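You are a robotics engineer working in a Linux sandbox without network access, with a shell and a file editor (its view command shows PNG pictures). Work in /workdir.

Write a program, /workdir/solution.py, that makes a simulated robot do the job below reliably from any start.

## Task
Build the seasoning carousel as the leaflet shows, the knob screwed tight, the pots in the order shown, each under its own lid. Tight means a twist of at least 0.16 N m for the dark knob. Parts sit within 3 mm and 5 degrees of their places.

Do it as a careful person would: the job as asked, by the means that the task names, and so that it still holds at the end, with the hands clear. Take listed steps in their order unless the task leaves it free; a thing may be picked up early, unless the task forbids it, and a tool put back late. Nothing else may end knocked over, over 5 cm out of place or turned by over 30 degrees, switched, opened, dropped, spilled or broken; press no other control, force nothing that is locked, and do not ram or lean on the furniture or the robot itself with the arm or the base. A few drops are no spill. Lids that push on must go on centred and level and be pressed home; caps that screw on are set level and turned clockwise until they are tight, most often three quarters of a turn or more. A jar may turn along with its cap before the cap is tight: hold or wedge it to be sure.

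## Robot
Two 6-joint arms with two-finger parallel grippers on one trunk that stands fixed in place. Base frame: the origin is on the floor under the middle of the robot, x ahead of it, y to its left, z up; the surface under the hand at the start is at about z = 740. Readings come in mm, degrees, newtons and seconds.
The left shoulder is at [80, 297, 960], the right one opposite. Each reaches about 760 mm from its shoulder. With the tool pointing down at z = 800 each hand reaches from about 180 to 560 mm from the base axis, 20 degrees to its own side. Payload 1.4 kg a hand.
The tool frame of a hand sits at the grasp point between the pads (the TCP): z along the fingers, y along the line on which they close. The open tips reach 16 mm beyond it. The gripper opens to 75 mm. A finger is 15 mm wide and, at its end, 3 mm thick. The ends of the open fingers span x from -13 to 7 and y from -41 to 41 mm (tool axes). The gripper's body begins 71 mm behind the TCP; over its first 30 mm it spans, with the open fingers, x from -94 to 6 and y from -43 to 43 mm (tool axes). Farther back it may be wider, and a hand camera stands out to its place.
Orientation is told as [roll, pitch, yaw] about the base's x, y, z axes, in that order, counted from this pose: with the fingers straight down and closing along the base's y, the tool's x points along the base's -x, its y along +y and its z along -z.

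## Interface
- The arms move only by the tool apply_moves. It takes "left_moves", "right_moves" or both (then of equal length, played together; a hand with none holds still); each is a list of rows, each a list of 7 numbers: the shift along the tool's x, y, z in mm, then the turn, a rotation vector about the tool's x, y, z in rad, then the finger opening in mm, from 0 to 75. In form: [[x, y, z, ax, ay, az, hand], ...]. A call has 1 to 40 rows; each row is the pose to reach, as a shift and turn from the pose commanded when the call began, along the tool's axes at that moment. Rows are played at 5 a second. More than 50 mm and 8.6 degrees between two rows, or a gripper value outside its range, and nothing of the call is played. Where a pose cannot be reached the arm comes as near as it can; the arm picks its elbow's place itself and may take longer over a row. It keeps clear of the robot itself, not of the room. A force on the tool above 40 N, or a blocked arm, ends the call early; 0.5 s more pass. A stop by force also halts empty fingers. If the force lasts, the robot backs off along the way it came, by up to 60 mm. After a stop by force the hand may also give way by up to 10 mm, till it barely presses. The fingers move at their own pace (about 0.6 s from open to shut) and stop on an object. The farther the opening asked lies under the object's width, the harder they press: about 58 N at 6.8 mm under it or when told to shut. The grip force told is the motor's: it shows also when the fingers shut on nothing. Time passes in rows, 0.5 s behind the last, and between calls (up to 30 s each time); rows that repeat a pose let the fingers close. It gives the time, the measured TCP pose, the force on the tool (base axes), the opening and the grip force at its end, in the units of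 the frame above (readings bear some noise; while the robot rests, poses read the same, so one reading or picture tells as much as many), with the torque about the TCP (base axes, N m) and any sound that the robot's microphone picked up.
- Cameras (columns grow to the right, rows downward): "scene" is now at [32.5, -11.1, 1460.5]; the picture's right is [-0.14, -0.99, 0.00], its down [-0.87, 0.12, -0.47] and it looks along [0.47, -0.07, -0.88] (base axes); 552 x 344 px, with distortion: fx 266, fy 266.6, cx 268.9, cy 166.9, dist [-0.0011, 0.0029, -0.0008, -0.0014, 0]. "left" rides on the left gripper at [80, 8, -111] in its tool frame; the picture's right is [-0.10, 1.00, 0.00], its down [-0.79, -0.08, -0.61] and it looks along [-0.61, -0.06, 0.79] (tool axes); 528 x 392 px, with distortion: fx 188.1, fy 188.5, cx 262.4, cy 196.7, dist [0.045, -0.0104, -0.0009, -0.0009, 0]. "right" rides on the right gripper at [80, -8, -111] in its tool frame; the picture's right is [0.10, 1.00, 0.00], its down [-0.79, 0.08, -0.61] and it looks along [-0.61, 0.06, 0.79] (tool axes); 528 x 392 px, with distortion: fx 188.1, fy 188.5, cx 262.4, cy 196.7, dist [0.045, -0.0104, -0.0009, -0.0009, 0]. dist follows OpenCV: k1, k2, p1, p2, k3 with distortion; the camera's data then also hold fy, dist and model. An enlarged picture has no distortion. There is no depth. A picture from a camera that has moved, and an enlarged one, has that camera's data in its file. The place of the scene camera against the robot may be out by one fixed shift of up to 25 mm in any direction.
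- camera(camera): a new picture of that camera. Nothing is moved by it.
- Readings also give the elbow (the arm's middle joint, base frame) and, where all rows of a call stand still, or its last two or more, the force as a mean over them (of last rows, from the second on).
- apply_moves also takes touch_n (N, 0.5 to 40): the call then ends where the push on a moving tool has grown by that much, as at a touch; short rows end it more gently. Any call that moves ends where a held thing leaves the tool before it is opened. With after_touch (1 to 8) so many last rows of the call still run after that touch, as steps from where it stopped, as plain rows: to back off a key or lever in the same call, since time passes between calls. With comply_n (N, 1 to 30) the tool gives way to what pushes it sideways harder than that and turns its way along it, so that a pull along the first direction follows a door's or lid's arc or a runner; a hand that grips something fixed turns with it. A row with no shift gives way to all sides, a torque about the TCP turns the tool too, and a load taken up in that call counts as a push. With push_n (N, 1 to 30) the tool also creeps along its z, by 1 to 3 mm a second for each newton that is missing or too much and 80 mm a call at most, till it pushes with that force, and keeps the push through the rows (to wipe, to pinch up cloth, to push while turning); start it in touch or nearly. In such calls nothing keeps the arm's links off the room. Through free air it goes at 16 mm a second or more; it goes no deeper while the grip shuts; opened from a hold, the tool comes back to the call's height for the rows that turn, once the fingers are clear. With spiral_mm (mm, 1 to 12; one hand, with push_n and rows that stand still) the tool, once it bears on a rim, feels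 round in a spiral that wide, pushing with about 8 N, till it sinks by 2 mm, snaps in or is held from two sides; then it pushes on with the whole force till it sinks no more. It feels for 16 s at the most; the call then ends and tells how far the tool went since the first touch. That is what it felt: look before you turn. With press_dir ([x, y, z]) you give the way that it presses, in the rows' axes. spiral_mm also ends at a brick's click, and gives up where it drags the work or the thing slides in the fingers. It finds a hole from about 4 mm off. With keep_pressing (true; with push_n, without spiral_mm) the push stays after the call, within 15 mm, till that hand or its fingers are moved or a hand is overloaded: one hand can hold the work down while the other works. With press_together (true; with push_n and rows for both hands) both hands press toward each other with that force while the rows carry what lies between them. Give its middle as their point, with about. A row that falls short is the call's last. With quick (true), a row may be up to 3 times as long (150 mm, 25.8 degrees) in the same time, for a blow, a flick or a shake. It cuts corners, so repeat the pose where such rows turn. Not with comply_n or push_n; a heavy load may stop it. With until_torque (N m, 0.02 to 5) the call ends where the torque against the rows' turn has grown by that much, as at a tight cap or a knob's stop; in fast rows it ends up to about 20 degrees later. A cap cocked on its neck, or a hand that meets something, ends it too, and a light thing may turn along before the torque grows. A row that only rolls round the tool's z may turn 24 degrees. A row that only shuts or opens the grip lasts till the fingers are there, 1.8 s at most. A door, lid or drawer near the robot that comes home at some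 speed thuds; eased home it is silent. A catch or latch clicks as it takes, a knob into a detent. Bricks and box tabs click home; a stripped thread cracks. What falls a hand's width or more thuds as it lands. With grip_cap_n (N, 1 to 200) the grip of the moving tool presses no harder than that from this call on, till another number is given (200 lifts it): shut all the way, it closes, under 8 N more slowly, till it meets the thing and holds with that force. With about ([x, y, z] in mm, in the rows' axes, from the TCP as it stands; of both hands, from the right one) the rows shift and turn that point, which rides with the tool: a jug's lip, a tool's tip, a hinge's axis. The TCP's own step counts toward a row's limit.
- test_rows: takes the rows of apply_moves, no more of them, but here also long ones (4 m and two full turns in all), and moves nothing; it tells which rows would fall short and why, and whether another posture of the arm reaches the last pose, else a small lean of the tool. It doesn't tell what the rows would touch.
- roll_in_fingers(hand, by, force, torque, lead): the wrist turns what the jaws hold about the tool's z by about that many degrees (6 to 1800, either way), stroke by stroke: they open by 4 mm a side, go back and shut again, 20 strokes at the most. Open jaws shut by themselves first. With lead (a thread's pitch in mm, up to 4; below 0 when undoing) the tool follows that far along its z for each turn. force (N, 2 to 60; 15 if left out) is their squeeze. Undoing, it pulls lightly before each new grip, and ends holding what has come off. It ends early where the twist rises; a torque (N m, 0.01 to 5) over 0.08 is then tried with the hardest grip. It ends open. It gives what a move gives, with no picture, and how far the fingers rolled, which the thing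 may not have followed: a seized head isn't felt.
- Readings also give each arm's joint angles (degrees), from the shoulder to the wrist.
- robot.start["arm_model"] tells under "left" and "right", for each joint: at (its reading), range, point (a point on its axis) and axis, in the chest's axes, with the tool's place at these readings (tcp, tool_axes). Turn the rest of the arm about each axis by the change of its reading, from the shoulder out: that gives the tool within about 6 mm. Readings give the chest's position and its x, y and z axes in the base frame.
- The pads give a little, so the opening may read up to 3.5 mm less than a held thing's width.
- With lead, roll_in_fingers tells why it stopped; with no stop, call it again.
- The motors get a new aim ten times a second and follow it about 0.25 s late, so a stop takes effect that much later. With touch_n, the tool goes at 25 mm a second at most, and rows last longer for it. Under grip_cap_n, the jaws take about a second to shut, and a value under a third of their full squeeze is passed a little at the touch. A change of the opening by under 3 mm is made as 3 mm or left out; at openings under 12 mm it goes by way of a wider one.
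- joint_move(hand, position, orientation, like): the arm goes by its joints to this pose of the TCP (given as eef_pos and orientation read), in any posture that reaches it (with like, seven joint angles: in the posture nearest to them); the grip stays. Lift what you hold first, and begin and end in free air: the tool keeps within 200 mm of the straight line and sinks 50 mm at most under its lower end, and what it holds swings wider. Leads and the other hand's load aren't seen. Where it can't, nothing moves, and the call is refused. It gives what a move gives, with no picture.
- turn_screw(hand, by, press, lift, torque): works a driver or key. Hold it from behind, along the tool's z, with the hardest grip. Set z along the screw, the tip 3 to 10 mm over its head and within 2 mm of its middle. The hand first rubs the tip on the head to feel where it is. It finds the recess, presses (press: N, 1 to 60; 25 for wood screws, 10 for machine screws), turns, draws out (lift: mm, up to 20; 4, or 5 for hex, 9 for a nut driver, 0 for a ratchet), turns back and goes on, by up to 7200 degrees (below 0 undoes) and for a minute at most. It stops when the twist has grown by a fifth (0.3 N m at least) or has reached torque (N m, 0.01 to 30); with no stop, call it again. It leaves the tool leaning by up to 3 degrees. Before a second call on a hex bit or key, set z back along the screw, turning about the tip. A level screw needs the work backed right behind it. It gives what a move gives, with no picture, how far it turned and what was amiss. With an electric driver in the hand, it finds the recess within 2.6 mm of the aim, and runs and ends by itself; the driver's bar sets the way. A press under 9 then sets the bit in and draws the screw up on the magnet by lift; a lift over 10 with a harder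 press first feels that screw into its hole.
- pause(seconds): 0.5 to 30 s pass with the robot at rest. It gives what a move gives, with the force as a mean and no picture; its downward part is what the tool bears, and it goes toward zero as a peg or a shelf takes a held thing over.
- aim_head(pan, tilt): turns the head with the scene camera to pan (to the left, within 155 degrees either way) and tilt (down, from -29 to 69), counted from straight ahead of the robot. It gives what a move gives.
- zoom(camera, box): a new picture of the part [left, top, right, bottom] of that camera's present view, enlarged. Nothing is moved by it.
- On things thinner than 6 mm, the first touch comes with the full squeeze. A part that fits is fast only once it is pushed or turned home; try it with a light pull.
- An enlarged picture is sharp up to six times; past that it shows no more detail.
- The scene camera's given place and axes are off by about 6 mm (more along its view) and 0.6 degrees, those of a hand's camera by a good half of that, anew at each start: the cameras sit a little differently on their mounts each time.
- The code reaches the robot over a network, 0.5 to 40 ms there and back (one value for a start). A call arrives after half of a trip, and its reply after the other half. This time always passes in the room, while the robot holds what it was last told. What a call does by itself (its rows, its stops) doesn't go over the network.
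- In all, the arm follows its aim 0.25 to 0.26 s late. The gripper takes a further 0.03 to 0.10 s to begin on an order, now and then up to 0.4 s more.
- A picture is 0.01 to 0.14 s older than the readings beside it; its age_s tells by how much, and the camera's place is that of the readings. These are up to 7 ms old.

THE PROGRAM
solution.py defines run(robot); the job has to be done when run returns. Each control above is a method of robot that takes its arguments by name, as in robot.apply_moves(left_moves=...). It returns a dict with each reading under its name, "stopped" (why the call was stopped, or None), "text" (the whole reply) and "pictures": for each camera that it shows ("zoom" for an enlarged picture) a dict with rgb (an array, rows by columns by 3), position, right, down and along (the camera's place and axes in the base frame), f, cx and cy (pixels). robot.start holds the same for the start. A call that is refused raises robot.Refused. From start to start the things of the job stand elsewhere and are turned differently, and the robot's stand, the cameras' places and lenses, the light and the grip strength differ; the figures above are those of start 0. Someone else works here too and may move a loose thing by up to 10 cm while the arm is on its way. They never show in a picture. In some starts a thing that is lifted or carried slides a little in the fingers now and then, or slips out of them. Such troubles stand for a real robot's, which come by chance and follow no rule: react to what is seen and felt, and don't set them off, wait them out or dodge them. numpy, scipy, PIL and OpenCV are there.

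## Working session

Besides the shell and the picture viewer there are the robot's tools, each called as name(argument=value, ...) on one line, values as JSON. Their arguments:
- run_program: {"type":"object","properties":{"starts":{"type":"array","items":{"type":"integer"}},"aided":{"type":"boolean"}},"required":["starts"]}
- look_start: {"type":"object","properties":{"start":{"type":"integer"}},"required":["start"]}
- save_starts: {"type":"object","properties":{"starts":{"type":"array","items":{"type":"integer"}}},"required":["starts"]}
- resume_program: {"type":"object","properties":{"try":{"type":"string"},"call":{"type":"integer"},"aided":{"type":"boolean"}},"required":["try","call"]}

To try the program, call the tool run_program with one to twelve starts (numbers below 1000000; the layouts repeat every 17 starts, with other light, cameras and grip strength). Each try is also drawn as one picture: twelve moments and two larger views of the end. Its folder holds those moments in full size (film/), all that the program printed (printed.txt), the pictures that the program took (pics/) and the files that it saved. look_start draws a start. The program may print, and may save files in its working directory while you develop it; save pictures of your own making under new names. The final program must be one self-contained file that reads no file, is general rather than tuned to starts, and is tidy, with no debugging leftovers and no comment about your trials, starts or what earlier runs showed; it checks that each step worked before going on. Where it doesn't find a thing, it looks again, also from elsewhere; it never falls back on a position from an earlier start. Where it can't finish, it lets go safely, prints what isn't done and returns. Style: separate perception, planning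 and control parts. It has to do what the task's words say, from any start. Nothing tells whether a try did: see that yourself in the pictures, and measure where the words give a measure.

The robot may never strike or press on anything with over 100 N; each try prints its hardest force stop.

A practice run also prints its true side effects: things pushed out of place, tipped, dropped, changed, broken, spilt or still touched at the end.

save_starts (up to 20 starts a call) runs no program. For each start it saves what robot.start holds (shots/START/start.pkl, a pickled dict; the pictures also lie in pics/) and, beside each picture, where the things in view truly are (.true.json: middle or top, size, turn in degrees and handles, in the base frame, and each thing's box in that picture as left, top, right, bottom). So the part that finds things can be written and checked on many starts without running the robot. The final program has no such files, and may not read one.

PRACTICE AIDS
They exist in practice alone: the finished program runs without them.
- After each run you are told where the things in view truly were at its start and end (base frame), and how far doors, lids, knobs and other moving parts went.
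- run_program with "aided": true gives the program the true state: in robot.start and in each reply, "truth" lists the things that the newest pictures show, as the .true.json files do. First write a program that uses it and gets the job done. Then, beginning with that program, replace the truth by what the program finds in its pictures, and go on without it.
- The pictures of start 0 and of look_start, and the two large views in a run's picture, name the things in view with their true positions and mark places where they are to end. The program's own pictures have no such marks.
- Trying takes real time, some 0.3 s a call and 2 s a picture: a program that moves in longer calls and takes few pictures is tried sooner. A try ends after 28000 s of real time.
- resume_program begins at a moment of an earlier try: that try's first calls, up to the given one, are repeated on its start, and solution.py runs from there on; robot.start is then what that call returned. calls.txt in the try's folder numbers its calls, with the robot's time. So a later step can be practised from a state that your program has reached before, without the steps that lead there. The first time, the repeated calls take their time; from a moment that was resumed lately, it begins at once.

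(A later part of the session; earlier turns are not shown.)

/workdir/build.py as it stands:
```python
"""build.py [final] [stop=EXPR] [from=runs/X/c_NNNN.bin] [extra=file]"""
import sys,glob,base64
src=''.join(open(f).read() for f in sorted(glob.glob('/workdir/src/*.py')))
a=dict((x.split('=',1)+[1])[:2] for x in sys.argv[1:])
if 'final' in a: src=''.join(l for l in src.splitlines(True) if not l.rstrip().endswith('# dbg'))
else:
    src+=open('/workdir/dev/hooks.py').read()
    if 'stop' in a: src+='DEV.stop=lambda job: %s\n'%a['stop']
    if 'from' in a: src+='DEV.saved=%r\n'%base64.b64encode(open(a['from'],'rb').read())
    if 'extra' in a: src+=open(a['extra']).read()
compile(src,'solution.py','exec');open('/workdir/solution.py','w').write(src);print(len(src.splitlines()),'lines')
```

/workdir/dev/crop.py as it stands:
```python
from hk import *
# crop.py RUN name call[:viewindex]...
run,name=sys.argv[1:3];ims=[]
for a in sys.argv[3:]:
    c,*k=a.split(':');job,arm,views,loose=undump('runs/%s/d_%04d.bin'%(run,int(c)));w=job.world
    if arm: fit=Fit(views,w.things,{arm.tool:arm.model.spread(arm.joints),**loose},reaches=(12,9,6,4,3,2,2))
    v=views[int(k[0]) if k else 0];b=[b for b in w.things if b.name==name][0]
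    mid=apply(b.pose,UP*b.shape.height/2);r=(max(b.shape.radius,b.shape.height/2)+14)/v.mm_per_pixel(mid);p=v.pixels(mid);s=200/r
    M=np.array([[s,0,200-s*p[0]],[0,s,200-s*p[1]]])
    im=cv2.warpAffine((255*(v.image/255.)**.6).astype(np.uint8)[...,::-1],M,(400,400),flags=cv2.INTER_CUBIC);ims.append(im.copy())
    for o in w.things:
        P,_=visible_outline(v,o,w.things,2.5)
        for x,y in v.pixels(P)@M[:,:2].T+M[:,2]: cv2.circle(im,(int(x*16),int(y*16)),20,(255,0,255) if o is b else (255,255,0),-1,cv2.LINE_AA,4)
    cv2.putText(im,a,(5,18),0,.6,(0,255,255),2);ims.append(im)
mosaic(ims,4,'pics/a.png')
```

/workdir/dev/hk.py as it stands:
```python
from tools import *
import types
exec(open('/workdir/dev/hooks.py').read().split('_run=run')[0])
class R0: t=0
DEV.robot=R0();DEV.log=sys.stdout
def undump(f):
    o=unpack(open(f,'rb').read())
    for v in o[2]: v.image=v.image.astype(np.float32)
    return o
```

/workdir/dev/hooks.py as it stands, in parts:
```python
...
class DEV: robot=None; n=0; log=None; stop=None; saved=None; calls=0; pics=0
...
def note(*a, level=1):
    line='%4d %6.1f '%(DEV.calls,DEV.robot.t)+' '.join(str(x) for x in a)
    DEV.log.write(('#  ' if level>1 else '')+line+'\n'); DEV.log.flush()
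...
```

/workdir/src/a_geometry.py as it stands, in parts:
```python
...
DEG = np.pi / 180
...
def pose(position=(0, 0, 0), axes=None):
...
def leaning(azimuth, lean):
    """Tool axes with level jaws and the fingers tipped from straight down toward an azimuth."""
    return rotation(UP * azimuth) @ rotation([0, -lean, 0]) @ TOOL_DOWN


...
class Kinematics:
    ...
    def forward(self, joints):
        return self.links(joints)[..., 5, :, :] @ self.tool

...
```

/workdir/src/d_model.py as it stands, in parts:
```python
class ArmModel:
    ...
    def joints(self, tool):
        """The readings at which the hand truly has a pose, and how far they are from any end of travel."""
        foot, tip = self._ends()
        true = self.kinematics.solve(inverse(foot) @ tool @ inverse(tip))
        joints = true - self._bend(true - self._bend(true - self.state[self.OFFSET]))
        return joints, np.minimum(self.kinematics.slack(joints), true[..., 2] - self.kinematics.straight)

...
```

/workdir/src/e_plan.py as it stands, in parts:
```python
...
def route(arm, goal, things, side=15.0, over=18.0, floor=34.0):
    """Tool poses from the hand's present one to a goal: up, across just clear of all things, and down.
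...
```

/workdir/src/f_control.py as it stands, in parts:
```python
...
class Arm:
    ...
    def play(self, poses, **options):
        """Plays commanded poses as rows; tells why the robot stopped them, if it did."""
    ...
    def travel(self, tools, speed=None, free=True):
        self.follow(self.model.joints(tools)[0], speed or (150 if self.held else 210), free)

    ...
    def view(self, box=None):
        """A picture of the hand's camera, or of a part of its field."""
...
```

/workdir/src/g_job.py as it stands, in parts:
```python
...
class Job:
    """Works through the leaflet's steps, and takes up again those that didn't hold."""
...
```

```bash
cd /workdir && awk '($1=="#" && $2>=566 && $2<=600) || ($1!="#" && $1>=560 && $1<=600)' runs/020_start34/log.txt | cut -c1-250; awk '($1=="#" && $2>=664 && $2<=690) || ($1!="#" && $1>=650 && $1<=690)' runs/020_start35/log.txt | cut -c1-250 | head -24; grep -n "MOVE.*lid\|lower" runs/020_start39/log.txt | tail -22 | head -8
```

```text
 563  896.4 loose
 563  896.4 verify red pot 92 0.92 True red 0.40 0.78
 563  896.4 verify yellow pot 106 0.88 True yellow 0.37 0.92
 563  896.4 verify blue pot 101 0.92 True blue 0.19 0.76
 563  896.4 verify green pot 93 0.94 True green 0.41 0.71
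 563  896.4 survey, lost [] missing []
 563  896.4 MOVE red lid right cost 0.1 60/27 30/27 [328.46  87.12 740.  ] -> [548.78   0.39 813.38]
 565  905.2 look 0.81 438 |  0.00 [-0.16 -0.55 -0.53  0.08 -0.05  0.1 ] | red lid 0.91 [-0.64 -0.89  0.    0.   -0.   -0.  ]
#   566  907.3 follow right 5 miss [-0.19  0.08  0.82 -0.52 -0.32 -0.23] sides [ 1.  1. -1. -1. -1. -1.] lead [ 0.12  0.92 -0.12 -0.78 -0.88 -0.49] F [-0.9, -2.9, 3.0]
#   567  908.7 follow right 4 miss [-0.01 -0.08  0.08 -0.35  0.23 -0.09] sides [ 0.39  1.    1.   -1.   -1.   -1.  ] lead [ 0.1   0.85  0.44 -0.8  -0.65 -0.45] F [-0.9, 0.3, 2.1]
 568  908.7 look 0.79 433 |  0.00 [-0.31 -0.14 -0.16  0.01 -0.01  0.11] | red lid 0.83 [-0.41 -0.64  0.    0.   -0.   -0.  ]
#   569  910.6 follow right 4 miss [-0.07  0.21 -0.04 -0.16  0.09 -0.1 ] sides [ 0.7   1.    0.41 -1.   -0.82 -1.  ] lead [ 0.09  1.08  0.07 -0.7  -0.52 -0.5 ] F [-0.7, -0.8, 2.5]
#   570  911.9 follow right 4 miss [-0.    0.01  0.01 -0.25  0.32  0.3 ] sides [ 0.23  1.    1.   -1.    1.    1.  ] lead [ 0.08  0.94  0.4  -0.83  0.68  0.46] F [0.6, -1.1, 2.2]
 570  911.9 grasp off [-1.2  -0.4  -0.33]
 571  913.1 width 13.6 45.4
#   572  916.5 follow right 14 miss [-0.09  0.89 -4.45  2.42 -0.04 -0.18] sides [-1.  1. -1. -1.  1.  1.] lead [-0.2   2.01 -3.05  1.76  0.55  0.14] F [-2.6, -1.3, 0.4]
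 573  916.5 look 0.82 606 |  0.00 [ 2.18  1.96 -0.44 -0.08  0.03 -0.2 ] | red lid 0.97 [-1.72  0.64 -0.06 -0.97  0.31  0.22] | red pot 0.53 [ 0.69 -0.44 -0.07 -0.03  0.11  0.32] | platter 0.77 [ 0.53 -0.1  -0.1  -0.1   0.06  0.32]
 573  916.5 align 24 [-15.96  -6.38 -16.67] tilt 9.2
#   574  918.4 follow right 4 miss [ 0.03 -1.    1.1  -3.63 -0.03  0.09] sides [-1.    1.   -1.    1.    1.    0.79] lead [-0.17  0.13  0.43 -0.54  0.64  0.21] F [-2.0, -0.8, 0.4]
#   575  919.9 follow right 5 miss [ 0.08 -0.61  0.21 -0.46 -0.22  0.03] sides [-0.94 -1.    1.   -1.    1.    1.  ] lead [-0.09 -1.88  0.63 -1.12  0.41  0.22] F [-0.6, 1.2, -4.0]
#   576  921.3 follow right 4 miss [ 0.08 -1.54  1.68 -1.42  0.32  0.19] sides [-0.51 -1.    1.   -1.   -1.   -1.  ] lead [-0.02 -2.8   2.29 -2.08 -0.37 -0.28] F [0.7, 0.6, -2.1]
 577  921.3 look 0.83 620 |  0.00 [ 1.9   0.36  0.97  0.14  0.12 -0.09] | red lid 0.97 [-0.67 -0.75 -1.95 -0.23 -0.1   0.01] | red pot 0.48 [ 0.2  -0.19 -0.04  0.    0.01  0.02] | platter 0.82 [ 0.3  -0.03 -0.03 -0.01  0.01  0.02]
 577  921.3 align 13 [ -9.36  -6.08 -10.82] tilt 8.4
#   578  923.0 follow right 4 miss [-0.03 -1.69  3.4  -2.97  0.15  0.26] sides [ 0.02  1.   -1.    1.   -0.81 -0.98] lead [-0.04 -0.56  2.72 -1.77 -0.21 -0.11] F [-0.3, 0.3, -0.1]
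#   579  924.4 follow right 4 miss [ 0.01  0.21 -0.9  -0.83 -0.04  0.17] sides [-0.19 -0.41  1.   -1.   -0.54 -1.  ] lead [-0.03 -0.34  1.8  -1.49 -0.26 -0.2 ] F [-0.3, -0.4, -0.8]
#   580  925.8 follow right 4 miss [-0.    1.24 -2.75  0.13  0.02  0.  ] sides [-0.17 -1.    1.   -1.   -0.63  1.  ] lead [-0.04 -0.03 -0.95 -0.54 -0.24  0.28] F [-2.7, -1.7, -1.2]
 581  925.8 look 0.83 619 |  0.00 [ 0.85  0.31  0.08  0.02  0.03 -0.09] | red lid 0.97 [-0.51 -0.41 -0.54 -0.12 -0.04  0.07] | red pot 0.70 [-0.05 -0.11 -0.07  0.03  0.02 -0.01] | platter 0.81 [ 0.03 -0.03 -0.04  0.01  0.03 -0.01]
 581  925.8 align 5 [-8.76 -5.62 -3.66] tilt 8.4
#   582  927.7 follow right 4 miss [-0.04  2.29 -5.76  1.95  0.03 -0.09] sides [ 0.03  1.   -1.    1.   -0.52  0.98] lead [-0.04  3.43 -4.24  2.66 -0.17  0.18] F [-0.7, 0.3, 2.7]
#   583  929.1 follow right 4 miss [ 0.05  2.89 -6.56  3.04  0.04  0.22] sides [-0.22  1.   -1.    1.   -0.47 -1.  ] lead [ 0.    4.04 -4.65  3.76 -0.13 -0.08] F [-6.6, -3.1, 3.3]
#   584  930.4 follow right 4 miss [-0.06 -0.53 -0.04 -0.66 -0.02  0.26] sides [ 0.03  1.   -1.    1.   -0.4   1.  ] lead [-0.07  0.63  1.49  0.08 -0.15  0.56] F [-0.6, 0.8, 1.6]
 585  930.4 look 0.83 618 |  0.00 [ 0.19  0.69 -0.03 -0.01 -0.03 -0.14] | red lid 0.97 [-0.6   0.23 -0.1  -0.03 -0.08  0.12] | red pot 0.65 [ 1.91  0.17 -0.18  0.05  0.01  1.93] | platter 0.78 [-0.23 -0.17 -0.13  0.03  0.04  1.93]
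 585  930.4 align 5 [-8.14 -5.4  -6.47] tilt 8.2
#   586  932.2 follow right 4 miss [-0.1   2.29 -5.69  2.72 -0.05 -0.16] sides [-0.03  1.   -1.    1.   -0.4   1.  ] lead [-0.11  3.46 -4.12  3.46 -0.19  0.23] F [2.8, 1.8, 4.4]
#   587  933.5 follow right 4 miss [ 0.04  2.49 -6.17  3.01  0.03 -0.19] sides [-0.63  1.   -1.    1.   -0.5  -1.  ] lead [-0.08  3.66 -3.92  3.76 -0.16 -0.39] F [2.8, 2.9, 4.5]
#   588  934.9 follow right 4 miss [-0.    2.25 -5.67  2.53 -0.02  0.18] sides [-0.46  1.   -1.    1.   -0.45 -1.  ] lead [-0.09  3.43 -3.6   3.29 -0.18 -0.22] F [2.0, 1.9, 3.3]
 589  934.9 look 0.83 617 |  0.00 [-0.1   0.04 -0.12  0.04 -0.04 -0.  ] | red lid 0.97 [ 0.06  0.13  0.1   0.04 -0.08 -0.02] | red pot 0.76 [ 1.04 -0.06 -0.17  0.08  0.02  0.97] | platter 0.79 [ 0.08 -0.16 -0.07  0.05  0.07  0.97]
 589  934.9 align 5 [-7.55 -5.55 -6.65] tilt 7.9
#   590  936.8 follow right 4 miss [-0.03  0.69 -2.32  0.8  -0.08  0.12] sides [-0.28  1.   -1.    1.   -0.3   1.  ] lead [-0.09  1.88 -0.86  1.58 -0.16  0.44] F [-0.4, -0.1, 3.0]
#   591  938.1 follow right 4 miss [ 0.03  0.37 -1.63  0.38 -0.03  0.2 ] sides [-0.48  1.   -1.    1.   -0.45  1.  ] lead [-0.07  2.26 -1.61  1.97 -0.19  0.56] F [-0.6, 0.4, 2.9]
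#   592  939.5 follow right 4 miss [-0.07 -0.71  0.55 -0.82 -0.    0.06] sides [-0.35  1.   -1.    1.   -0.5   1.  ] lead [-0.14  1.56 -0.15  1.16 -0.19  0.47] F [-0.4, -0.3, 2.6]
 593  939.5 look 0.83 617 |  0.00 [ 0.66  0.01 -0.03 -0.01  0.   -0.1 ] | red lid 0.97 [-0.23 -0.43 -0.35  0.06 -0.08  0.09] | red pot 0.71 [-1.24  0.05 -0.08  0.01  0.01 -0.96] | platter 0.79 [-0.14  0.01 -0.06 -0.    0.02 -0.96]
 593  939.5 align 5 [-7.22 -4.22 -6.62] tilt 7.9
#   594  941.4 follow right 4 miss [-0.    1.52 -4.12  1.56 -0.02 -0.08] sides [-0.52  1.   -1.    1.   -0.35 -1.  ] lead [-0.11  2.71 -2.46  2.34 -0.13 -0.29] F [-1.4, -0.6, 1.6]
#   595  942.8 follow right 4 miss [-0.08 -0.96  0.75 -0.85  0.01  0.02] sides [-0.58  1.   -1.    1.   -0.4  -1.  ] lead [-0.19  1.75  0.05  1.5  -0.13 -0.27] F [1.2, 0.2, 3.5]
#   596  944.1 follow right 4 miss [ 0.08 -0.97  1.05 -1.07  0.1  -0.44] sides [-1.    1.   -1.    1.   -0.39 -1.  ] lead [-0.11  0.79  1.49  0.43 -0.03 -0.67] F [-0.1, -0.7, 3.7]
#   597  945.9 follow right 6 miss [-0.1   0.63  0.53  0.67 -0.22 -0.2 ] sides [ 1. -1.  1. -1.  1.  1.] lead [ 0.06 -0.5   0.91  0.01  0.43  0.12] F [8.5, 3.6, 2.0]
 597  945.9 lower to -2.0: 8.2 [-1.01 -0.37] [8.5, 3.6, 2.0]
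#   598  947.7 follow right 5 miss [ 0.    2.46 -7.08  2.63 -0.03  0.14] sides [ 1.  1. -1.  1.  1.  1.] lead [ 0.17  3.65 -6.14  3.41  0.61  0.47] F [5.2, 2.3, 1.1]
 599  947.7 look 0.83 606 |  0.00 [ 0.08 -1.31  0.66 -0.01  0.04  0.11] | red lid 0.93 [ 1.29 -0.18 -0.75  0.08  0.02 -0.09] | red pot 0.53 [ 6.26  0.54  0.15 -0.12  0.    5.51] | platter 0.76 [ 0.04 -0.09  0.01 -0.09 -0.08  5.51]
 599  947.7 align 24 [-18.4  -15.18 -14.67] tilt 8.9
#   600  949.4 follow right 4 miss [ 0.01 -0.77  0.45 -1.32 -0.14 -0.19] sides [ 1.    1.   -1.    1.    1.    0.92] lead [ 0.17  0.46  1.49 -0.49  0.5   0.21] F [-0.1, -0.4, 1.1]
 656 1024.1 loose
 656 1024.1 verify red pot 91 0.90 True red 0.40 0.76
 656 1024.1 verify yellow pot 100 0.93 True yellow 0.38 0.91
 656 1024.1 verify blue pot 101 0.92 True blue 0.19 0.75
 656 1024.1 verify green pot 92 0.89 True yellow 0.40 0.69
 656 1024.1 survey, lost [] missing []
 656 1024.1 MOVE green lid right cost 0.4 0/36 30/36 [ 523.   -320.37  740.  ] -> [556.97  41.36 813.08]
 658 1031.3 look 0.77 193 |  0.00 [ 0.66 -1.96  0.44  0.07 -0.    0.16] | green lid 0.70 [-1.55 -0.3   0.    0.   -0.   -0.  ]
 660 1033.0 look 0.80 209 |  0.00 [ 0.04 -0.9   0.25  0.01  0.01  0.12] | green lid 0.82 [-0.27 -0.21  0.    0.   -0.    0.  ]
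 663 1037.5 grasp off [ 0.48  0.26 -0.55]
 664 1038.6 width 13.4 47.6
#   665 1042.9 follow right 18 miss [ -0.14   3.39 -10.82   4.04  -0.23  -0.37] sides [ 1.  1. -1.  1.  1.  1.] lead [ 0.38  4.61 -9.45  4.89  0.3   0.36] F [-9.8, -7.9, -2.0]
 666 1042.9 look 0.83 657 |  0.00 [-1.34 -0.73  0.08  0.11 -0.11  0.06] | green lid 0.86 [ 2.91 -0.9   1.66 -0.15 -2.17 -0.11] | green pot 0.58 [ 0.62 -0.64 -0.2  -0.04  0.02 -0.21] | platter 0.74 [ 0.46 -0.44 -0.14 -0.04  0.02 -0.21]
 666 1042.9 align 24 [-16.47  -9.87 -22.92] tilt 8.2
#   667 1044.8 follow right 4 miss [-0.09  2.53 -6.75  2.59  0.03  0.16] sides [ 0.97  1.   -1.    1.    1.    1.  ] lead [ 0.31  3.79 -5.12  3.48  0.39  0.63] F [4.3, 3.6, 2.2]
#   668 1046.2 follow right 4 miss [-0.11  3.2  -8.26  3.69 -0.01 -0.24] sides [ 0.61  1.   -1.    1.    1.    1.  ] lead [ 0.2   4.47 -6.2   4.59  0.37  0.29] F [2.4, 1.5, 2.9]
#   669 1047.5 follow right 4 miss [ -0.08   4.21 -10.46   5.26  -0.14  -0.24] sides [ 0.18  1.   -1.    1.    1.    0.57] lead [ 0.12  5.49 -8.27  6.19  0.23  0.05] F [1.0, 0.9, 3.5]
 670 1047.5 look 0.83 649 |  0.00 [-1.08 -0.09  0.05 -0.06 -0.08 -0.01] | green lid 0.87 [ 1.2  -0.08  0.55  0.02 -0.35  0.05] | green pot 0.50 [ 0.95 -1.13 -0.08 -0.03 -0.02 -1.32] | platter 0.72 [-0.1   0.01 -0.07 -0.03 -0.02 -1.32]
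 670 1047.5 align 13 [-14.55  -7.97 -13.08] tilt 7.6
#   671 1049.5 follow right 4 miss [-0.11  3.68 -7.83  3.59 -0.03 -0.07] sides [ 0.02  1.   -1.    1.    1.   -0.06] lead [ 0.05  4.99 -5.42  4.55  0.3  -0.01] F [-1.3, -1.3, 3.3]
#   672 1050.9 follow right 4 miss [-0.27  4.46 -9.52  4.75 -0.44 -0.34] sides [-1.  1. -1.  1. -1. -1.] lead [-0.36  5.78 -8.02  5.72 -1.1  -0.63] F [-4.3, -2.5, 2.0]
#   673 1052.2 follow right 4 miss [  0.04   4.93 -10.59   5.76   0.16   0.3 ] sides [-1.  1. -1.  1. -1. -1.] lead [-0.27  6.27 -9.09  6.76 -0.79 -0.18] F [1.0, 2.0, 2.4]
 674 1052.2 look 0.84 661 |  0.00 [-0.63  2.28 -0.03  0.01 -0.08 -0.2 ] | green lid 0.89 [ 0.81  2.22  0.28 -0.13 -0.36  0.16] | green pot 0.62 [-0.08  0.23 -0.11  0.    0.03  0.47] | platter 0.71 [ 0.32 -0.17 -0.08  0.    0.04  0.47]
 674 1052.2 align 5 [-11.36  -6.04  -5.77] tilt 6.6
434: 391  540.7 lower to -2.0: 5.9 [ 1.97 -1.49] [6.0, -3.9, 6.4]
457: 408  558.5 lower to 4.0: 5.1 [-1.07  0.39] [-4.3, 2.4, 1.9]
459: 409  559.9 lower to -2.0: 0.2 [-3.06 -0.09] [-1.2, 1.0, 5.6]
562: 549  884.7 lower to -2.0: -0.3 [ 2.49 -2.3 ] [-8.6, 5.2, 0.6]
587: 570  915.5 lower to -2.0: -0.5 [1.59 1.21] [0.0, -0.3, 1.6]
613: 591  940.2 lower to -2.0: -0.6 [0.6  1.01] [2.5, 1.1, 2.7]
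655: 626  985.1 lower to -2.0: 0.1 [ 1.45 -0.83] [0.3, -0.3, 1.9]
668: 642  994.6 MOVE green lid right cost 1.0 0/45 40/45 [ 732.52 -290.62  740.  ] -> [557.91  56.95 812.64]
```

```bash
cd /workdir && for r in 34 35 37 38 39; do echo == $r; awk '/MOVE knob/{p=1} /SCREW/{p=0} p' runs/020_start$r/log.txt | grep -v '^#' | grep "MOVE\|align 5\|lower\|seated\|TROU" | cut -c1-130; done; awk '($1=="#" && $2>=346 && $2<=349) || ($1!="#" && $1>=338 && $1<=351)' runs/020_start38/log.txt | cut -c1-290; python dev/crop.py 020_start38 knob 347 351 366 372
```

```text
== 34
 310  442.6 MOVE knob left cost 0.0 20/18 -30/18 [562.52 440.33 740.  ] -> [505.69  50.64 814.02]
 324  465.1 align 5 [-2.11  1.44 -0.94] tilt 0.5
 328  469.2 align 5 [-1.21 -0.64  1.26] tilt 0.4
 331  472.2 align 5 [0.16 0.32 0.51] tilt 1.0
 332  474.0 lower to 4.0: 3.9 [-0.9   0.61] [-0.4, -0.6, 1.3]
 333  475.4 lower to -2.0: 1.2 [-0.86  0.7 ] [0.1, 0.4, 4.6]
 338  478.8 seated knob [-0.62  0.2   0.48] tilt 1.0
== 35
 342  477.1 MOVE knob left cost 0.0 -10/21 -30/21 [555.44 220.34 740.  ] -> [509.67  -6.   814.33]
 358  501.8 align 5 [-1.34  0.62 -0.  ] tilt 1.0
 362  506.0 align 5 [-3.48  1.86 -4.98] tilt 1.1
 364  507.8 align 5 [-0.13  0.05 -1.  ] tilt 0.7
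 365  509.6 lower to 4.0: 1.8 [-1.35  1.58] [0.5, -0.3, 1.7]
 366  510.9 lower to -2.0: 1.5 [-1.45  1.44] [6.0, -4.0, 4.3]
 371  514.8 seated knob [-0.71  0.39  0.5 ] tilt 1.1
== 37
 385  543.7 MOVE knob left cost 0.4 0/33 -40/33 [641.67 265.47 740.  ] -> [514.18 -97.01 814.06]
 404  572.6 align 5 [ 0.39 -0.48 -3.39] tilt 0.8
 405  574.3 lower to 4.0: 3.3 [ 0.49 -0.4 ] [-6.5, 6.1, 0.2]
 406  575.7 lower to -2.0: -0.9 [-0.5   0.95] [2.3, -3.3, 4.8]
 411  579.3 seated knob [-0.52 -0.38  0.27] tilt 0.4
== 38
 318  440.3 MOVE knob left cost 0.1 70/15 -30/15 [286.45 375.6  740.  ] -> [509.31  55.13 814.11]
 332  463.0 align 5 [-1.28  1.46 -3.61] tilt 0.1
 336  467.3 align 5 [-1.66  1.02 -1.36] tilt 0.3
 340  471.3 align 5 [-2.11  1.27 -1.  ] tilt 0.6
 344  475.9 align 5 [-3.49 -0.48 -2.05] tilt 0.3
 348  480.0 align 5 [-1.15  0.7  -2.74] tilt 0.7
 349  481.8 lower to 4.0: 10.1 [-0.94  0.79] [9.6, -5.4, 8.1]
 355  487.5 align 5 [ 0.59 -2.36 -0.08] tilt 0.4
 359  491.7 align 5 [ 0.07 -1.48  1.24] tilt 0.9
 363  495.9 align 5 [-1.97  0.21 -1.88] tilt 0.7
 367  500.2 align 5 [-0.88 -0.31 -0.79] tilt 1.2
 368  502.1 lower to 4.0: 9.0 [-2.34  1.01] [6.1, -3.7, 6.9]
 373  506.7 align 5 [-0.05 -0.21 -0.96] tilt 0.4
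 374  508.5 lower to 4.0: 8.6 [ 2.03 -1.34] [6.3, -3.4, 6.8]
 380  514.4 align 5 [ 5.36 -3.29  8.32] tilt 1.8
 383  517.7 align 5 [-0.23 -1.03  0.41] tilt 1.0
 384  519.8 lower to 4.0: 7.9 [ 0.54 -1.58] [2.4, -0.7, 4.4]
 385  521.1 lower to -2.0: 9.1 [ 0.93 -1.98] [7.8, -4.7, 2.4]
 385  521.1 TROUBLE the knob doesn't go in
 389  528.8 lower to -2.0: 1.1 [-1.28  1.22] [2.1, -0.5, 5.3]
 404  536.9 MOVE knob left cost 0.0 -10/15 -30/15 [530.54 210.   740.  ] -> [509.21  56.12 814.4 ]
 417  557.6 align 5 [ 0.33 -0.46  1.43] tilt 0.4
 418  559.4 lower to 4.0: 5.8 [-1.34  0.14] [6.0, -3.0, 4.8]
 419  560.7 lower to -2.0: 5.1 [-0.95  0.64] [-1.8, 0.7, 6.6]
 425  566.7 align 5 [-5.15  1.33  0.84] tilt 1.1
 429  570.9 align 5 [-3.7   1.31 -2.64] tilt 0.6
 433  575.5 align 5 [-0.09 -1.4   1.12] tilt 0.6
 437  579.6 align 5 [-1.1  -0.99  1.58] tilt 0.6
 441  583.8 align 5 [-3.6   0.65 -2.73] tilt 1.0
 445  589.7 lower to 4.0: 5.7 [-0.71  0.64] [6.3, -4.5, 4.7]
 446  591.0 lower to -2.0: 5.3 [-0.39  0.66] [9.6, -5.4, 7.6]
 452  596.9 align 5 [ 0.4  -0.58  1.14] tilt 0.6
 453  598.7 lower to 4.0: 2.1 [-0.11  0.35] [2.7, -1.6, 2.1]
 454  600.0 lower to -2.0: -0.1 [-0.13  1.09] [3.6, -2.7, 4.2]
 459  603.5 seated knob [-0.64 -0.44  0.67] tilt 0.8
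== 39
 357  495.2 MOVE knob left cost 0.0 -40/21 -40/21 [366.02 109.32 740.  ] -> [509.16  11.81 814.4 ]
 374  521.3 align 5 [-1.21 -0.42 -0.1 ] tilt 1.1
 377  524.4 align 5 [-0.12 -0.39 -0.43] tilt 1.1
 378  526.1 lower to 4.0: 6.3 [ 0.16 -0.34] [-0.3, -0.1, 2.2]
 379  527.5 lower to -2.0: 5.1 [ 1.03 -0.28] [5.0, -3.3, 5.8]
 385  533.4 align 5 [ 1.65 -1.42  0.32] tilt 0.3
 389  537.5 align 5 [ 0.62 -0.89  3.28] tilt 0.6
 390  539.3 lower to 4.0: 6.0 [ 1.65 -1.48] [0.9, -0.1, 3.9]
 391  540.7 lower to -2.0: 5.9 [ 1.97 -1.49] [6.0, -3.9, 6.4]
 397  546.9 align 5 [-0.57 -1.61 -0.04] tilt 0.3
 401  551.0 align 5 [-1.61 -1.44 -1.39] tilt 0.4
 405  555.1 align 5 [ 0.61 -2.12 -0.77] tilt 0.9
 407  556.7 align 5 [-0.46 -1.12 -0.61] tilt 0.7
 408  558.5 lower to 4.0: 5.1 [-1.07  0.39] [-4.3, 2.4, 1.9]
 409  559.9 lower to -2.0: 0.2 [-3.06 -0.09] [-1.2, 1.0, 5.6]
 414  563.3 seated knob [-0.55 -0.26  0.77] tilt 0.3
 340  471.3 look 0.72 439 |  0.00 [ 0.47  0.45  0.31  0.01 -0.02  0.02] | knob 0.43 [-0.73 -0.78 -0.84  0.14 -0.07 -0.02]
 340  471.3 align 5 [-2.11  1.27 -1.  ] tilt 0.6
 344  475.9 look 0.75 453 |  0.00 [-0.49 -0.34 -0.51  0.07  0.03  0.01] | knob 0.52 [-0.62 -2.96 -2.55  0.4  -0.2  -0.02]
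 344  475.9 align 5 [-3.49 -0.48 -2.05] tilt 0.3
#   346  478.8 follow left 3 miss [-0.   -0.91  1.78 -0.79 -0.19 -0.02] sides [-0.16  1.   -1.    1.    1.   -1.  ] lead [ 0.02  0.33  0.17 -0.14  0.43 -0.58] F [-8.8, 5.3, -1.7]
#   347  480.0 follow left 3 miss [-0.02 -0.04 -0.08 -0.05 -0.22 -0.44] sides [-0.19 -1.    1.   -0.17  0.76  1.  ] lead [-0.01 -1.56  0.19 -0.2   0.21  0.34] F [2.6, -1.2, -2.0]
 348  480.0 look 0.76 459 |  0.00 [ 0.51  0.28  0.91 -0.04  0.09  0.01] | knob 0.76 [-0.53 -0.49 -2.34  0.42 -0.08 -0.  ]
 348  480.0 align 5 [-1.15  0.7  -2.74] tilt 0.7
#   349  481.8 follow left 4 miss [ 0.02  0.12  1.12 -1.2  -0.1  -0.22] sides [-0.5   1.    1.   -1.    0.4   0.52] lead [-0.05  1.13  1.39 -1.83  0.14  0.11] F [9.6, -5.4, 8.1]
 349  481.8 lower to 4.0: 10.1 [-0.94  0.79] [9.6, -5.4, 8.1]
 351  483.1 look 0.73 454 |  0.00 [ 0.17 -1.27 -0.52  0.09 -0.06  0.11] | knob 0.74 [ 1.1  -0.88 -0.32 -1.05  0.35 -0.13]
 351  483.1 align 24 [-0.32 -2.34  3.25] tilt 0.7Traceback (most recent call last):
  File "/workdir/dev/crop.py", line 5, in <module>
    c,*k=a.split(':');job,arm,views,loose=undump('runs/%s/d_%04d.bin'%(run,int(c)));w=job.world
                                          ~~~~~~^^^^^^^^^^^^^^^^^^^^^^^^^^^^^^^^^^^
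  File "/workdir/dev/hk.py", line 7, in undump
    o=unpack(open(f,'rb').read())
             ~~~~^^^^^^^^
FileNotFoundError: [Errno 2] No such file or directory: 'runs/020_start38/d_0347.bin'
```

```bash
cd /workdir && OMP_NUM_THREADS=1 python dev/crop.py 020_start38 knob 332 340 344 348 373 452
```

```text
(no output)
```

View /workdir/pics/a.png

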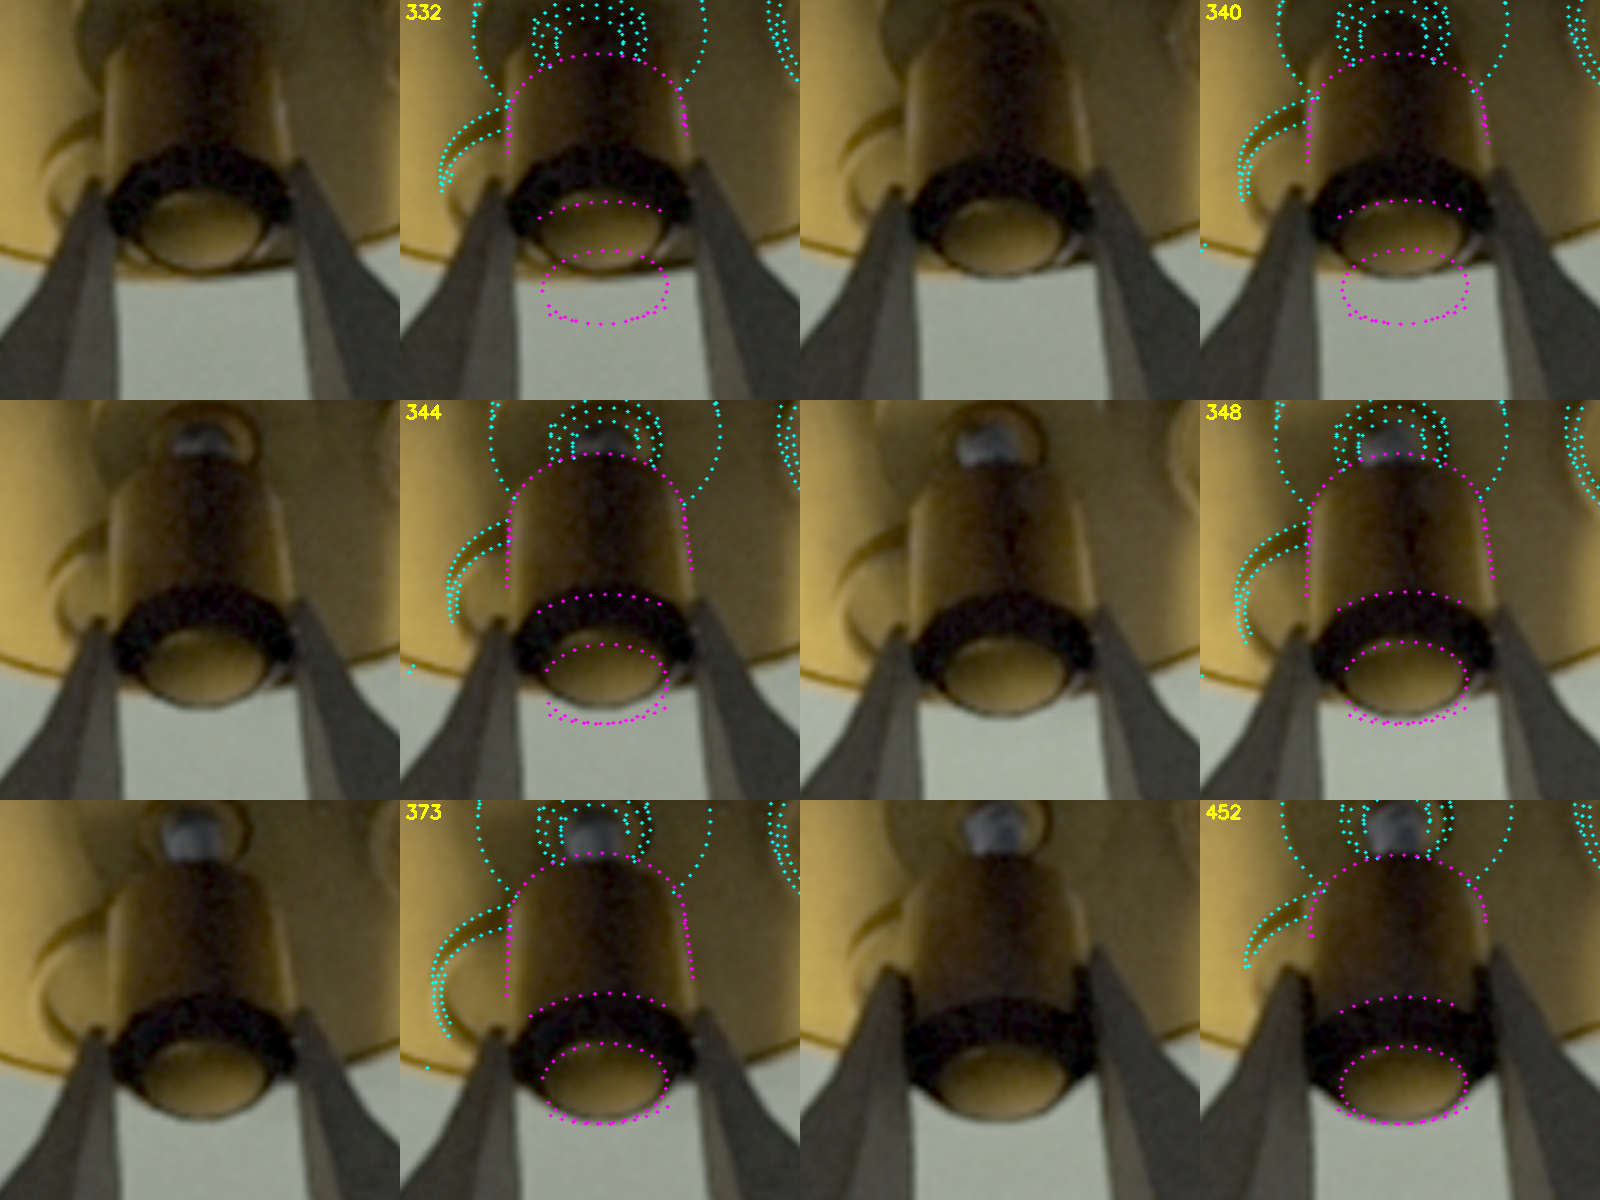

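```bash
cd /workdir && cat > dev/x5.py <<'E'
def build(job):
    arm=job.arms[0];w=job.world
    arm.travel(route(arm,pose((480,330,1000),leaning(0,25*DEG)),w.things))
    q0=arm.joints.copy();note(q0/DEG)
    def go(q1,speed,tag):
        a=arm.joints.copy();T=np.abs(q1-a).max()/DEG/speed
        rows=np.arange(1,int(T*5+2.7)+1);pace=np.cumsum(np.minimum(np.minimum(rows,rows[::-1])/3,1))
        Q=a+(pace/pace[-1])[:,None]*(q1-a);Q=np.vstack([Q,Q[-1:]]);t=DEV.robot.t
        arm.play(arm.kinematics.forward(Q));t=DEV.robot.t-t;j0=arm.joints.copy()
        v0=arm.view();j1=arm.joints.copy();job.robot.pause(seconds=0.8);v1=arm.view()
        g=[v.image[:170].mean(2) for v in (v0,v1)]
        fl=cv2.calcOpticalFlowFarneback(g[0],g[1],None,.5,4,25,3,5,1.1,0);e=np.hypot(*np.gradient(cv2.GaussianBlur(g[0],(0,0),1)))>3
        note(tag,speed,'rows',len(Q),'t %.1f'%(t-len(Q)*.2),'flow',np.median(fl[e],0),'%.1f'%np.percentile(np.linalg.norm(fl[e],axis=1),75),'dq',(j1-j0)/DEG,(arm.joints-j1)/DEG)
    for name,d in (('elbow',[0,12,-45,33,0,0]),('yaw',[-50,0,0,0,0,0]),('roll',[0,0,0,0,0,90])):
        for speed in (30,45,60,90) if name=='elbow' else (50,90):
            go(q0+np.radians(d),speed,name+'+');go(q0,speed,name+'-')
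Job.build=build
E
python build.py from=runs/020_start36/c_0067.bin extra=dev/x5.py
```

```text
2088 lines
```

resume_program(try="020_start36", call=67)

```text
start 36: the program ran to its end; ended at 182 s after 65 calls; force stops 0; side effects: none; picture: runs/022_start36/film.png
truly, at the start (base frame, mm): brass bush middle [392.0, 20.0, 766.0], turned 109.0 degrees; ball cage middle [687.0, 155.0, 752.0], turned 18.0 degrees; steel ball middle [352.0, 83.0, 750.0], turned -128.0 degrees; steel ball middle [358.0, 231.0, 750.0], turned -20.0 degrees; steel ball middle [457.0, 107.0, 750.0], turned 94.0 degrees; steel ball middle [548.0, 117.0, 750.0], turned 70.0 degrees; steel ball middle [401.0, 229.0, 750.0], turned 18.0 degrees; steel ball middle [449.0, 415.0, 750.0], turned 44.0 degrees; steel ball middle [481.0, 348.0, 750.0], turned 88.0 degrees; gold platter middle [740.0, -167.0, 756.0], turned -89.0 degrees; red pot middle [600.0, -344.0, 761.0], turned -26.0 degrees; red lid middle [425.0, -205.0, 754.0], turned 74.0 degrees; green pot middle [698.0, -484.0, 761.0], turned 169.0 degrees; green lid middle [546.0, -542.0, 754.0], turned -152.0 degrees; blue pot middle [340.0, -307.0, 761.0], turned 3.0 degrees; blue lid middle [492.0, -333.0, 754.0], turned -65.0 degrees
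truly, at the end (base frame, mm): brass bush middle [555.0, -50.0, 778.0], turned 101.0 degrees; ball cage middle [687.0, 155.0, 752.0], turned 18.0 degrees; steel ball middle [352.0, 83.0, 750.0], turned -128.0 degrees; steel ball middle [358.0, 231.0, 750.0], turned -20.0 degrees; steel ball middle [457.0, 107.0, 750.0], turned 94.0 degrees; steel ball middle [548.0, 117.0, 750.0], turned 70.0 degrees; steel ball middle [401.0, 229.0, 750.0], turned 18.0 degrees; steel ball middle [449.0, 415.0, 750.0], turned 44.0 degrees; steel ball middle [481.0, 348.0, 750.0], turned 88.0 degrees; steel ball middle [614.0, 295.0, 750.0], turned -29.0 degrees; gold platter middle [740.0, -167.0, 756.0], turned -89.0 degrees; red pot middle [600.0, -344.0, 761.0], turned -26.0 degrees; red lid middle [425.0, -205.0, 754.0], turned 74.0 degrees; green pot middle [698.0, -484.0, 761.0], turned 169.0 degrees; green lid middle [546.0, -542.0, 754.0], turned -152.0 degrees; blue pot middle [340.0, -307.0, 761.0], turned 3.0 degrees
calls 132 pics 32 cpu 2
```

```bash
cd /workdir && cut -c1-200 runs/022_start36/log.txt; cat dev/t16.py; cat dev/tools.py | head -60
```

```text
#    68  115.0 follow left 15 miss [-0.19  0.37 -0.65  0.47 -0.07 -0.57] sides [ 1.  1. -1. -1. -1. -1.] lead [ 0.06  1.01 -1.29 -0.08 -0.73 -0.75] F [-5.1, 0.0, -2.1]
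  68  115.0 [-3.47 16.1  81.67 51.74 87.07 -0.04]
  72  119.0 elbow+ 30 rows 11 t 0.5 flow [-0.03 -0.18] 0.3 dq [-0.01  0.19 -0.53  0.29 -0.06 -0.12] [-0.02 -0.03  0.05 -0.05 -0.02 -0.02]
  76  123.2 elbow- 30 rows 11 t 0.6 flow [0.04 0.03] 0.2 dq [ 0.03  0.01 -0.11  0.07  0.08  0.01] [ 0.  0. -0.  0. -0. -0.]
  80  126.7 elbow+ 45 rows 8 t 0.6 flow [ 0.01 -0.  ] 0.1 dq [ 0.03  0.34 -0.79  0.44 -0.   -0.04] [ 0.    0.02  0.   -0.01  0.   -0.  ]
  84  130.2 elbow- 45 rows 8 t 0.6 flow [0.04 0.04] 0.2 dq [ 0.02  0.02 -0.25  0.2   0.06 -0.04] [-0.   -0.02  0.03 -0.   -0.   -0.  ]
  88  133.6 elbow+ 60 rows 7 t 0.6 flow [-1.13 -2.82] 3.7 dq [ 0.04  0.32 -0.76  0.32  0.03 -0.04] [-0.06 -0.16  0.15 -0.28 -0.03 -0.03]
  92  136.9 elbow- 60 rows 7 t 0.5 flow [0.04 0.02] 0.1 dq [ 0.04 -0.07 -0.07  0.06  0.08 -0.02] [ 0. -0.  0.  0. -0. -0.]
  96  140.0 elbow+ 90 rows 6 t 0.6 flow [-0.05 -0.13] 0.2 dq [ 0.02  0.18 -0.52  0.31 -0.03 -0.07] [ 0.    0.01 -0.02 -0.02  0.   -0.  ]
 100  143.1 elbow- 90 rows 6 t 0.6 flow [0.03 0.03] 0.1 dq [ 0.05  0.01 -0.11  0.01  0.09  0.02] [-0.   -0.02  0.03 -0.    0.01  0.  ]
 104  147.6 yaw+ 50 rows 8 t 1.6 flow [-0.03  0.06] 0.4 dq [-0.12 -0.14  0.01 -0.01 -0.11 -0.15] [-0.  0. -0.  0.  0.  0.]
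 108  152.2 yaw- 50 rows 8 t 1.6 flow [-0.02 -0.1 ] 0.2 dq [-0.04 -0.04 -0.12  0.17 -0.02 -0.08] [-0.01  0.02 -0.05  0.02  0.01 -0.  ]
 112  156.1 yaw+ 90 rows 6 t 1.4 flow [-0.01 -0.04] 0.3 dq [-0.14 -0.01 -0.12  0.07 -0.19 -0.18] [ 0.05  0.03 -0.04  0.02 -0.05 -0.02]
 116  160.1 yaw- 90 rows 6 t 1.4 flow [-0.02 -0.07] 0.2 dq [ 0.06 -0.01 -0.14  0.06  0.04 -0.  ] [ 0.    0.02 -0.05  0.02 -0.01 -0.  ]
 120  165.8 roll+ 50 rows 12 t 2.0 flow [0.08 0.08] 0.2 dq [-0.12 -0.35  0.5  -0.31  0.07 -0.13] [-0.    0.    0.02 -0.03 -0.02 -0.01]
 124  171.5 roll- 50 rows 12 t 2.0 flow [0.05 0.07] 0.1 dq [-0.01 -0.06 -0.05  0.01 -0.02 -0.04] [-0.   -0.01  0.02  0.01 -0.01 -0.  ]
 128  176.7 roll+ 90 rows 8 t 2.2 flow [0.03 0.04] 0.1 dq [-0.14 -0.4   0.63 -0.4   0.06 -0.12] [ 0. -0.  0. -0. -0. -0.]
 132  181.8 roll- 90 rows 8 t 2.2 flow [0.03 0.01] 0.1 dq [ 0.01 -0.03 -0.04  0.02  0.   -0.06] [-0.    0.   -0.    0.   -0.01 -0.  ]
from tools import *
M={**pickle.load(open('dev/map_a.pkl','rb')),**pickle.load(open('dev/map_b.pkl','rb'))}
class FA:
    def __init__(s,st,h):
        s.hand=h;s.kinematics=Kinematics(st['arm_model'][h],pose(st['chest position'],np.transpose(st['chest axes'])));s.model=ArmModel(s.kinematics)
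true=pickle.load(open('dev/truemaps.pkl','rb'))
def al(R): return '%d/%d'%(round(np.arctan2(R[0,1],R[1,1])/-DEG),round(np.arcsin(-R[2,0])/DEG))
for s in map(int,sys.argv[1:]):
    st=pickle.load(open(f'runs/{survey_run(s)}/log.pkl','rb'))[0];A=[FA(st,h) for h in HANDS]
    T=true[s][0]@inverse(M[s][0]);T=upright([T[0,3]+T[0,2]*740,T[1,3]+T[1,2]*740,0],yaw_of(T))
    B={n:Body(T@p,name=n,kind=k) for n,k,c,p in M[s][1]};base=B['base'];base.local=upright(base.position)
    t=time.time();line='%d base %s: '%(s,base.position[:2].round())
    def do(parts,seats):
        global line
        while parts:
            for k in range(3):
                m=Planner(A,list(B.values())).next_move(parts,seats)
                if m is None: line+=' FAIL %s |'%parts[0].name;m=Move(0,0,parts[0],0,0,seats[0]);m.part.parent,m.part.local=m.seat.parent,m.seat.local;break
                if m.cost>2.5 or m.seat.parent is None: line+=' %s %s %.1f %s>%s%s |'%(m.part.name,m.arm.hand[0],m.cost,al(m.pick),al(m.put),'' if m.seat.parent else ' R')
                m.part.parent,m.part.local=m.seat.parent,m.seat.local
                if m.seat.parent: break
            parts.remove(m.part)
            if m.seat in seats: seats.remove(m.seat)
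    S=lambda k,p,par: Body(upright(p),par,kind=k)
    do([B['bush']],[S('bush',(0,0,12),base)]);do([B['cage']],[S('cage',(0,0,17),base)])
    do([b for b in B.values() if b.kind=='ball'],[S('ball',(x,y,-5),B['cage']) for x,y in HOLES])
    do([B['platter']],[S('platter',(0,0,32),base)]);do([B['knob']],[S('knob',(0,0,65),base)])
    for c,k in (('red',3),('green',0),('blue',1),('yellow',2)): do([B[c+' pot']],[S('pot',(*POCKETS[k],6),B['platter'])])
    for c in ('red','green','blue','yellow'): do([B[c+' lid']],[S('lid',(0,0,34),B[c+' pot'])])
    print(line,'%.0fs'%(time.time()-t),flush=True)
import pickle,json,sys,time,glob,os
exec(''.join(open(f).read() for f in sorted(glob.glob('/workdir/src/*.py'))))
np.set_printoptions(precision=2,suppress=True,linewidth=200)
def cam_pose(p): return pose(p['position'],np.c_[p['right'],p['down'],p['along']])
def read_pose(r,h):
    a,b,c=np.radians(r[h+'_orientation'])
    return pose(r[h+'_eef_pos'],rotation([0,0,c])@rotation([0,b,0])@rotation([a,0,0])@TOOL_DOWN)
def load(run):
    st,log=pickle.load(open(f'runs/{run}/log.pkl','rb'))
    out=[];last=st
    for n,k,r in log:
        if 'time_s' in r: last=r
        for c,p in r['pictures'].items(): out.append((k.get('camera',c),c,p,last))
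    return st,out
def draw(v,bodies,scale=1.5,gamma=0.6,spacing=2.5):
    im=(255*(v.image/255.)**gamma).astype(np.uint8)[...,::-1].copy()
    im[v.covered>0,0]=np.minimum(im[v.covered>0,0].astype(int)+50,255)
    im=cv2.resize(im,None,fx=scale,fy=scale,interpolation=cv2.INTER_CUBIC)
    for b in bodies:
        P,_=visible_outline(v,b,bodies,spacing)
        for x,y in v.pixels(P): cv2.circle(im,(int(((x+.5)*scale-.5)*16),int(((y+.5)*scale-.5)*16)),11,(255,0,255),-1,cv2.LINE_AA,4)
    return im
def mosaic(ims,cols,out):
    h=max(i.shape[0] for i in ims);w=max(i.shape[1] for i in ims)
    ims=[np.pad(i,((0,h-i.shape[0]),(0,w-i.shape[1]),(0,0))) for i in ims]
    while len(ims)%cols: ims.append(np.zeros_like(ims[0]))
    cv2.imwrite(out,np.vstack([np.hstack(ims[i:i+cols]) for i in range(0,len(ims),cols)]))
OB2=[('bush',391.8,19.8,0),('cage',686.5,155.3,18.1),('platter',740.4,-167,-89.3),('base',555.1,-50,0),('knob',683.7,290.8,0)]+[('ball',x,y,0) for x,y in((352,83),(358,231),(457,107),(548,117),(401,229),(449,415),(481,348),(614,295))]+[('pot',x,y,0) for x,y in((600,-344),(698,-484),(340,-307),(560,-213))]+[('lid',x,y,0) for x,y in((425,-205),(546,-542),(492,-333),(447,-475))]
def map2(): return [Body(upright((x,y,740),a*DEG),kind=k,name=k) for k,x,y,a in OB2]
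def survey_run(s): return glob.glob(f'/workdir/runs/01[12]_start{s}')[0].split('/')[-1]
def survey_data(s):
    st,log=pickle.load(open(f'/workdir/runs/{survey_run(s)}/log.pkl','rb'))
    tiles=[r['pictures']['zoom'] for n,k,r in log if n=='zoom' and k['camera']=='scene']
    truth={}
    for n,k,r in log:
        for t in r.get('truth',[]): truth[(t['name'],tuple(t['centre']))]=t
    return st,log,tiles,list(truth.values())
```

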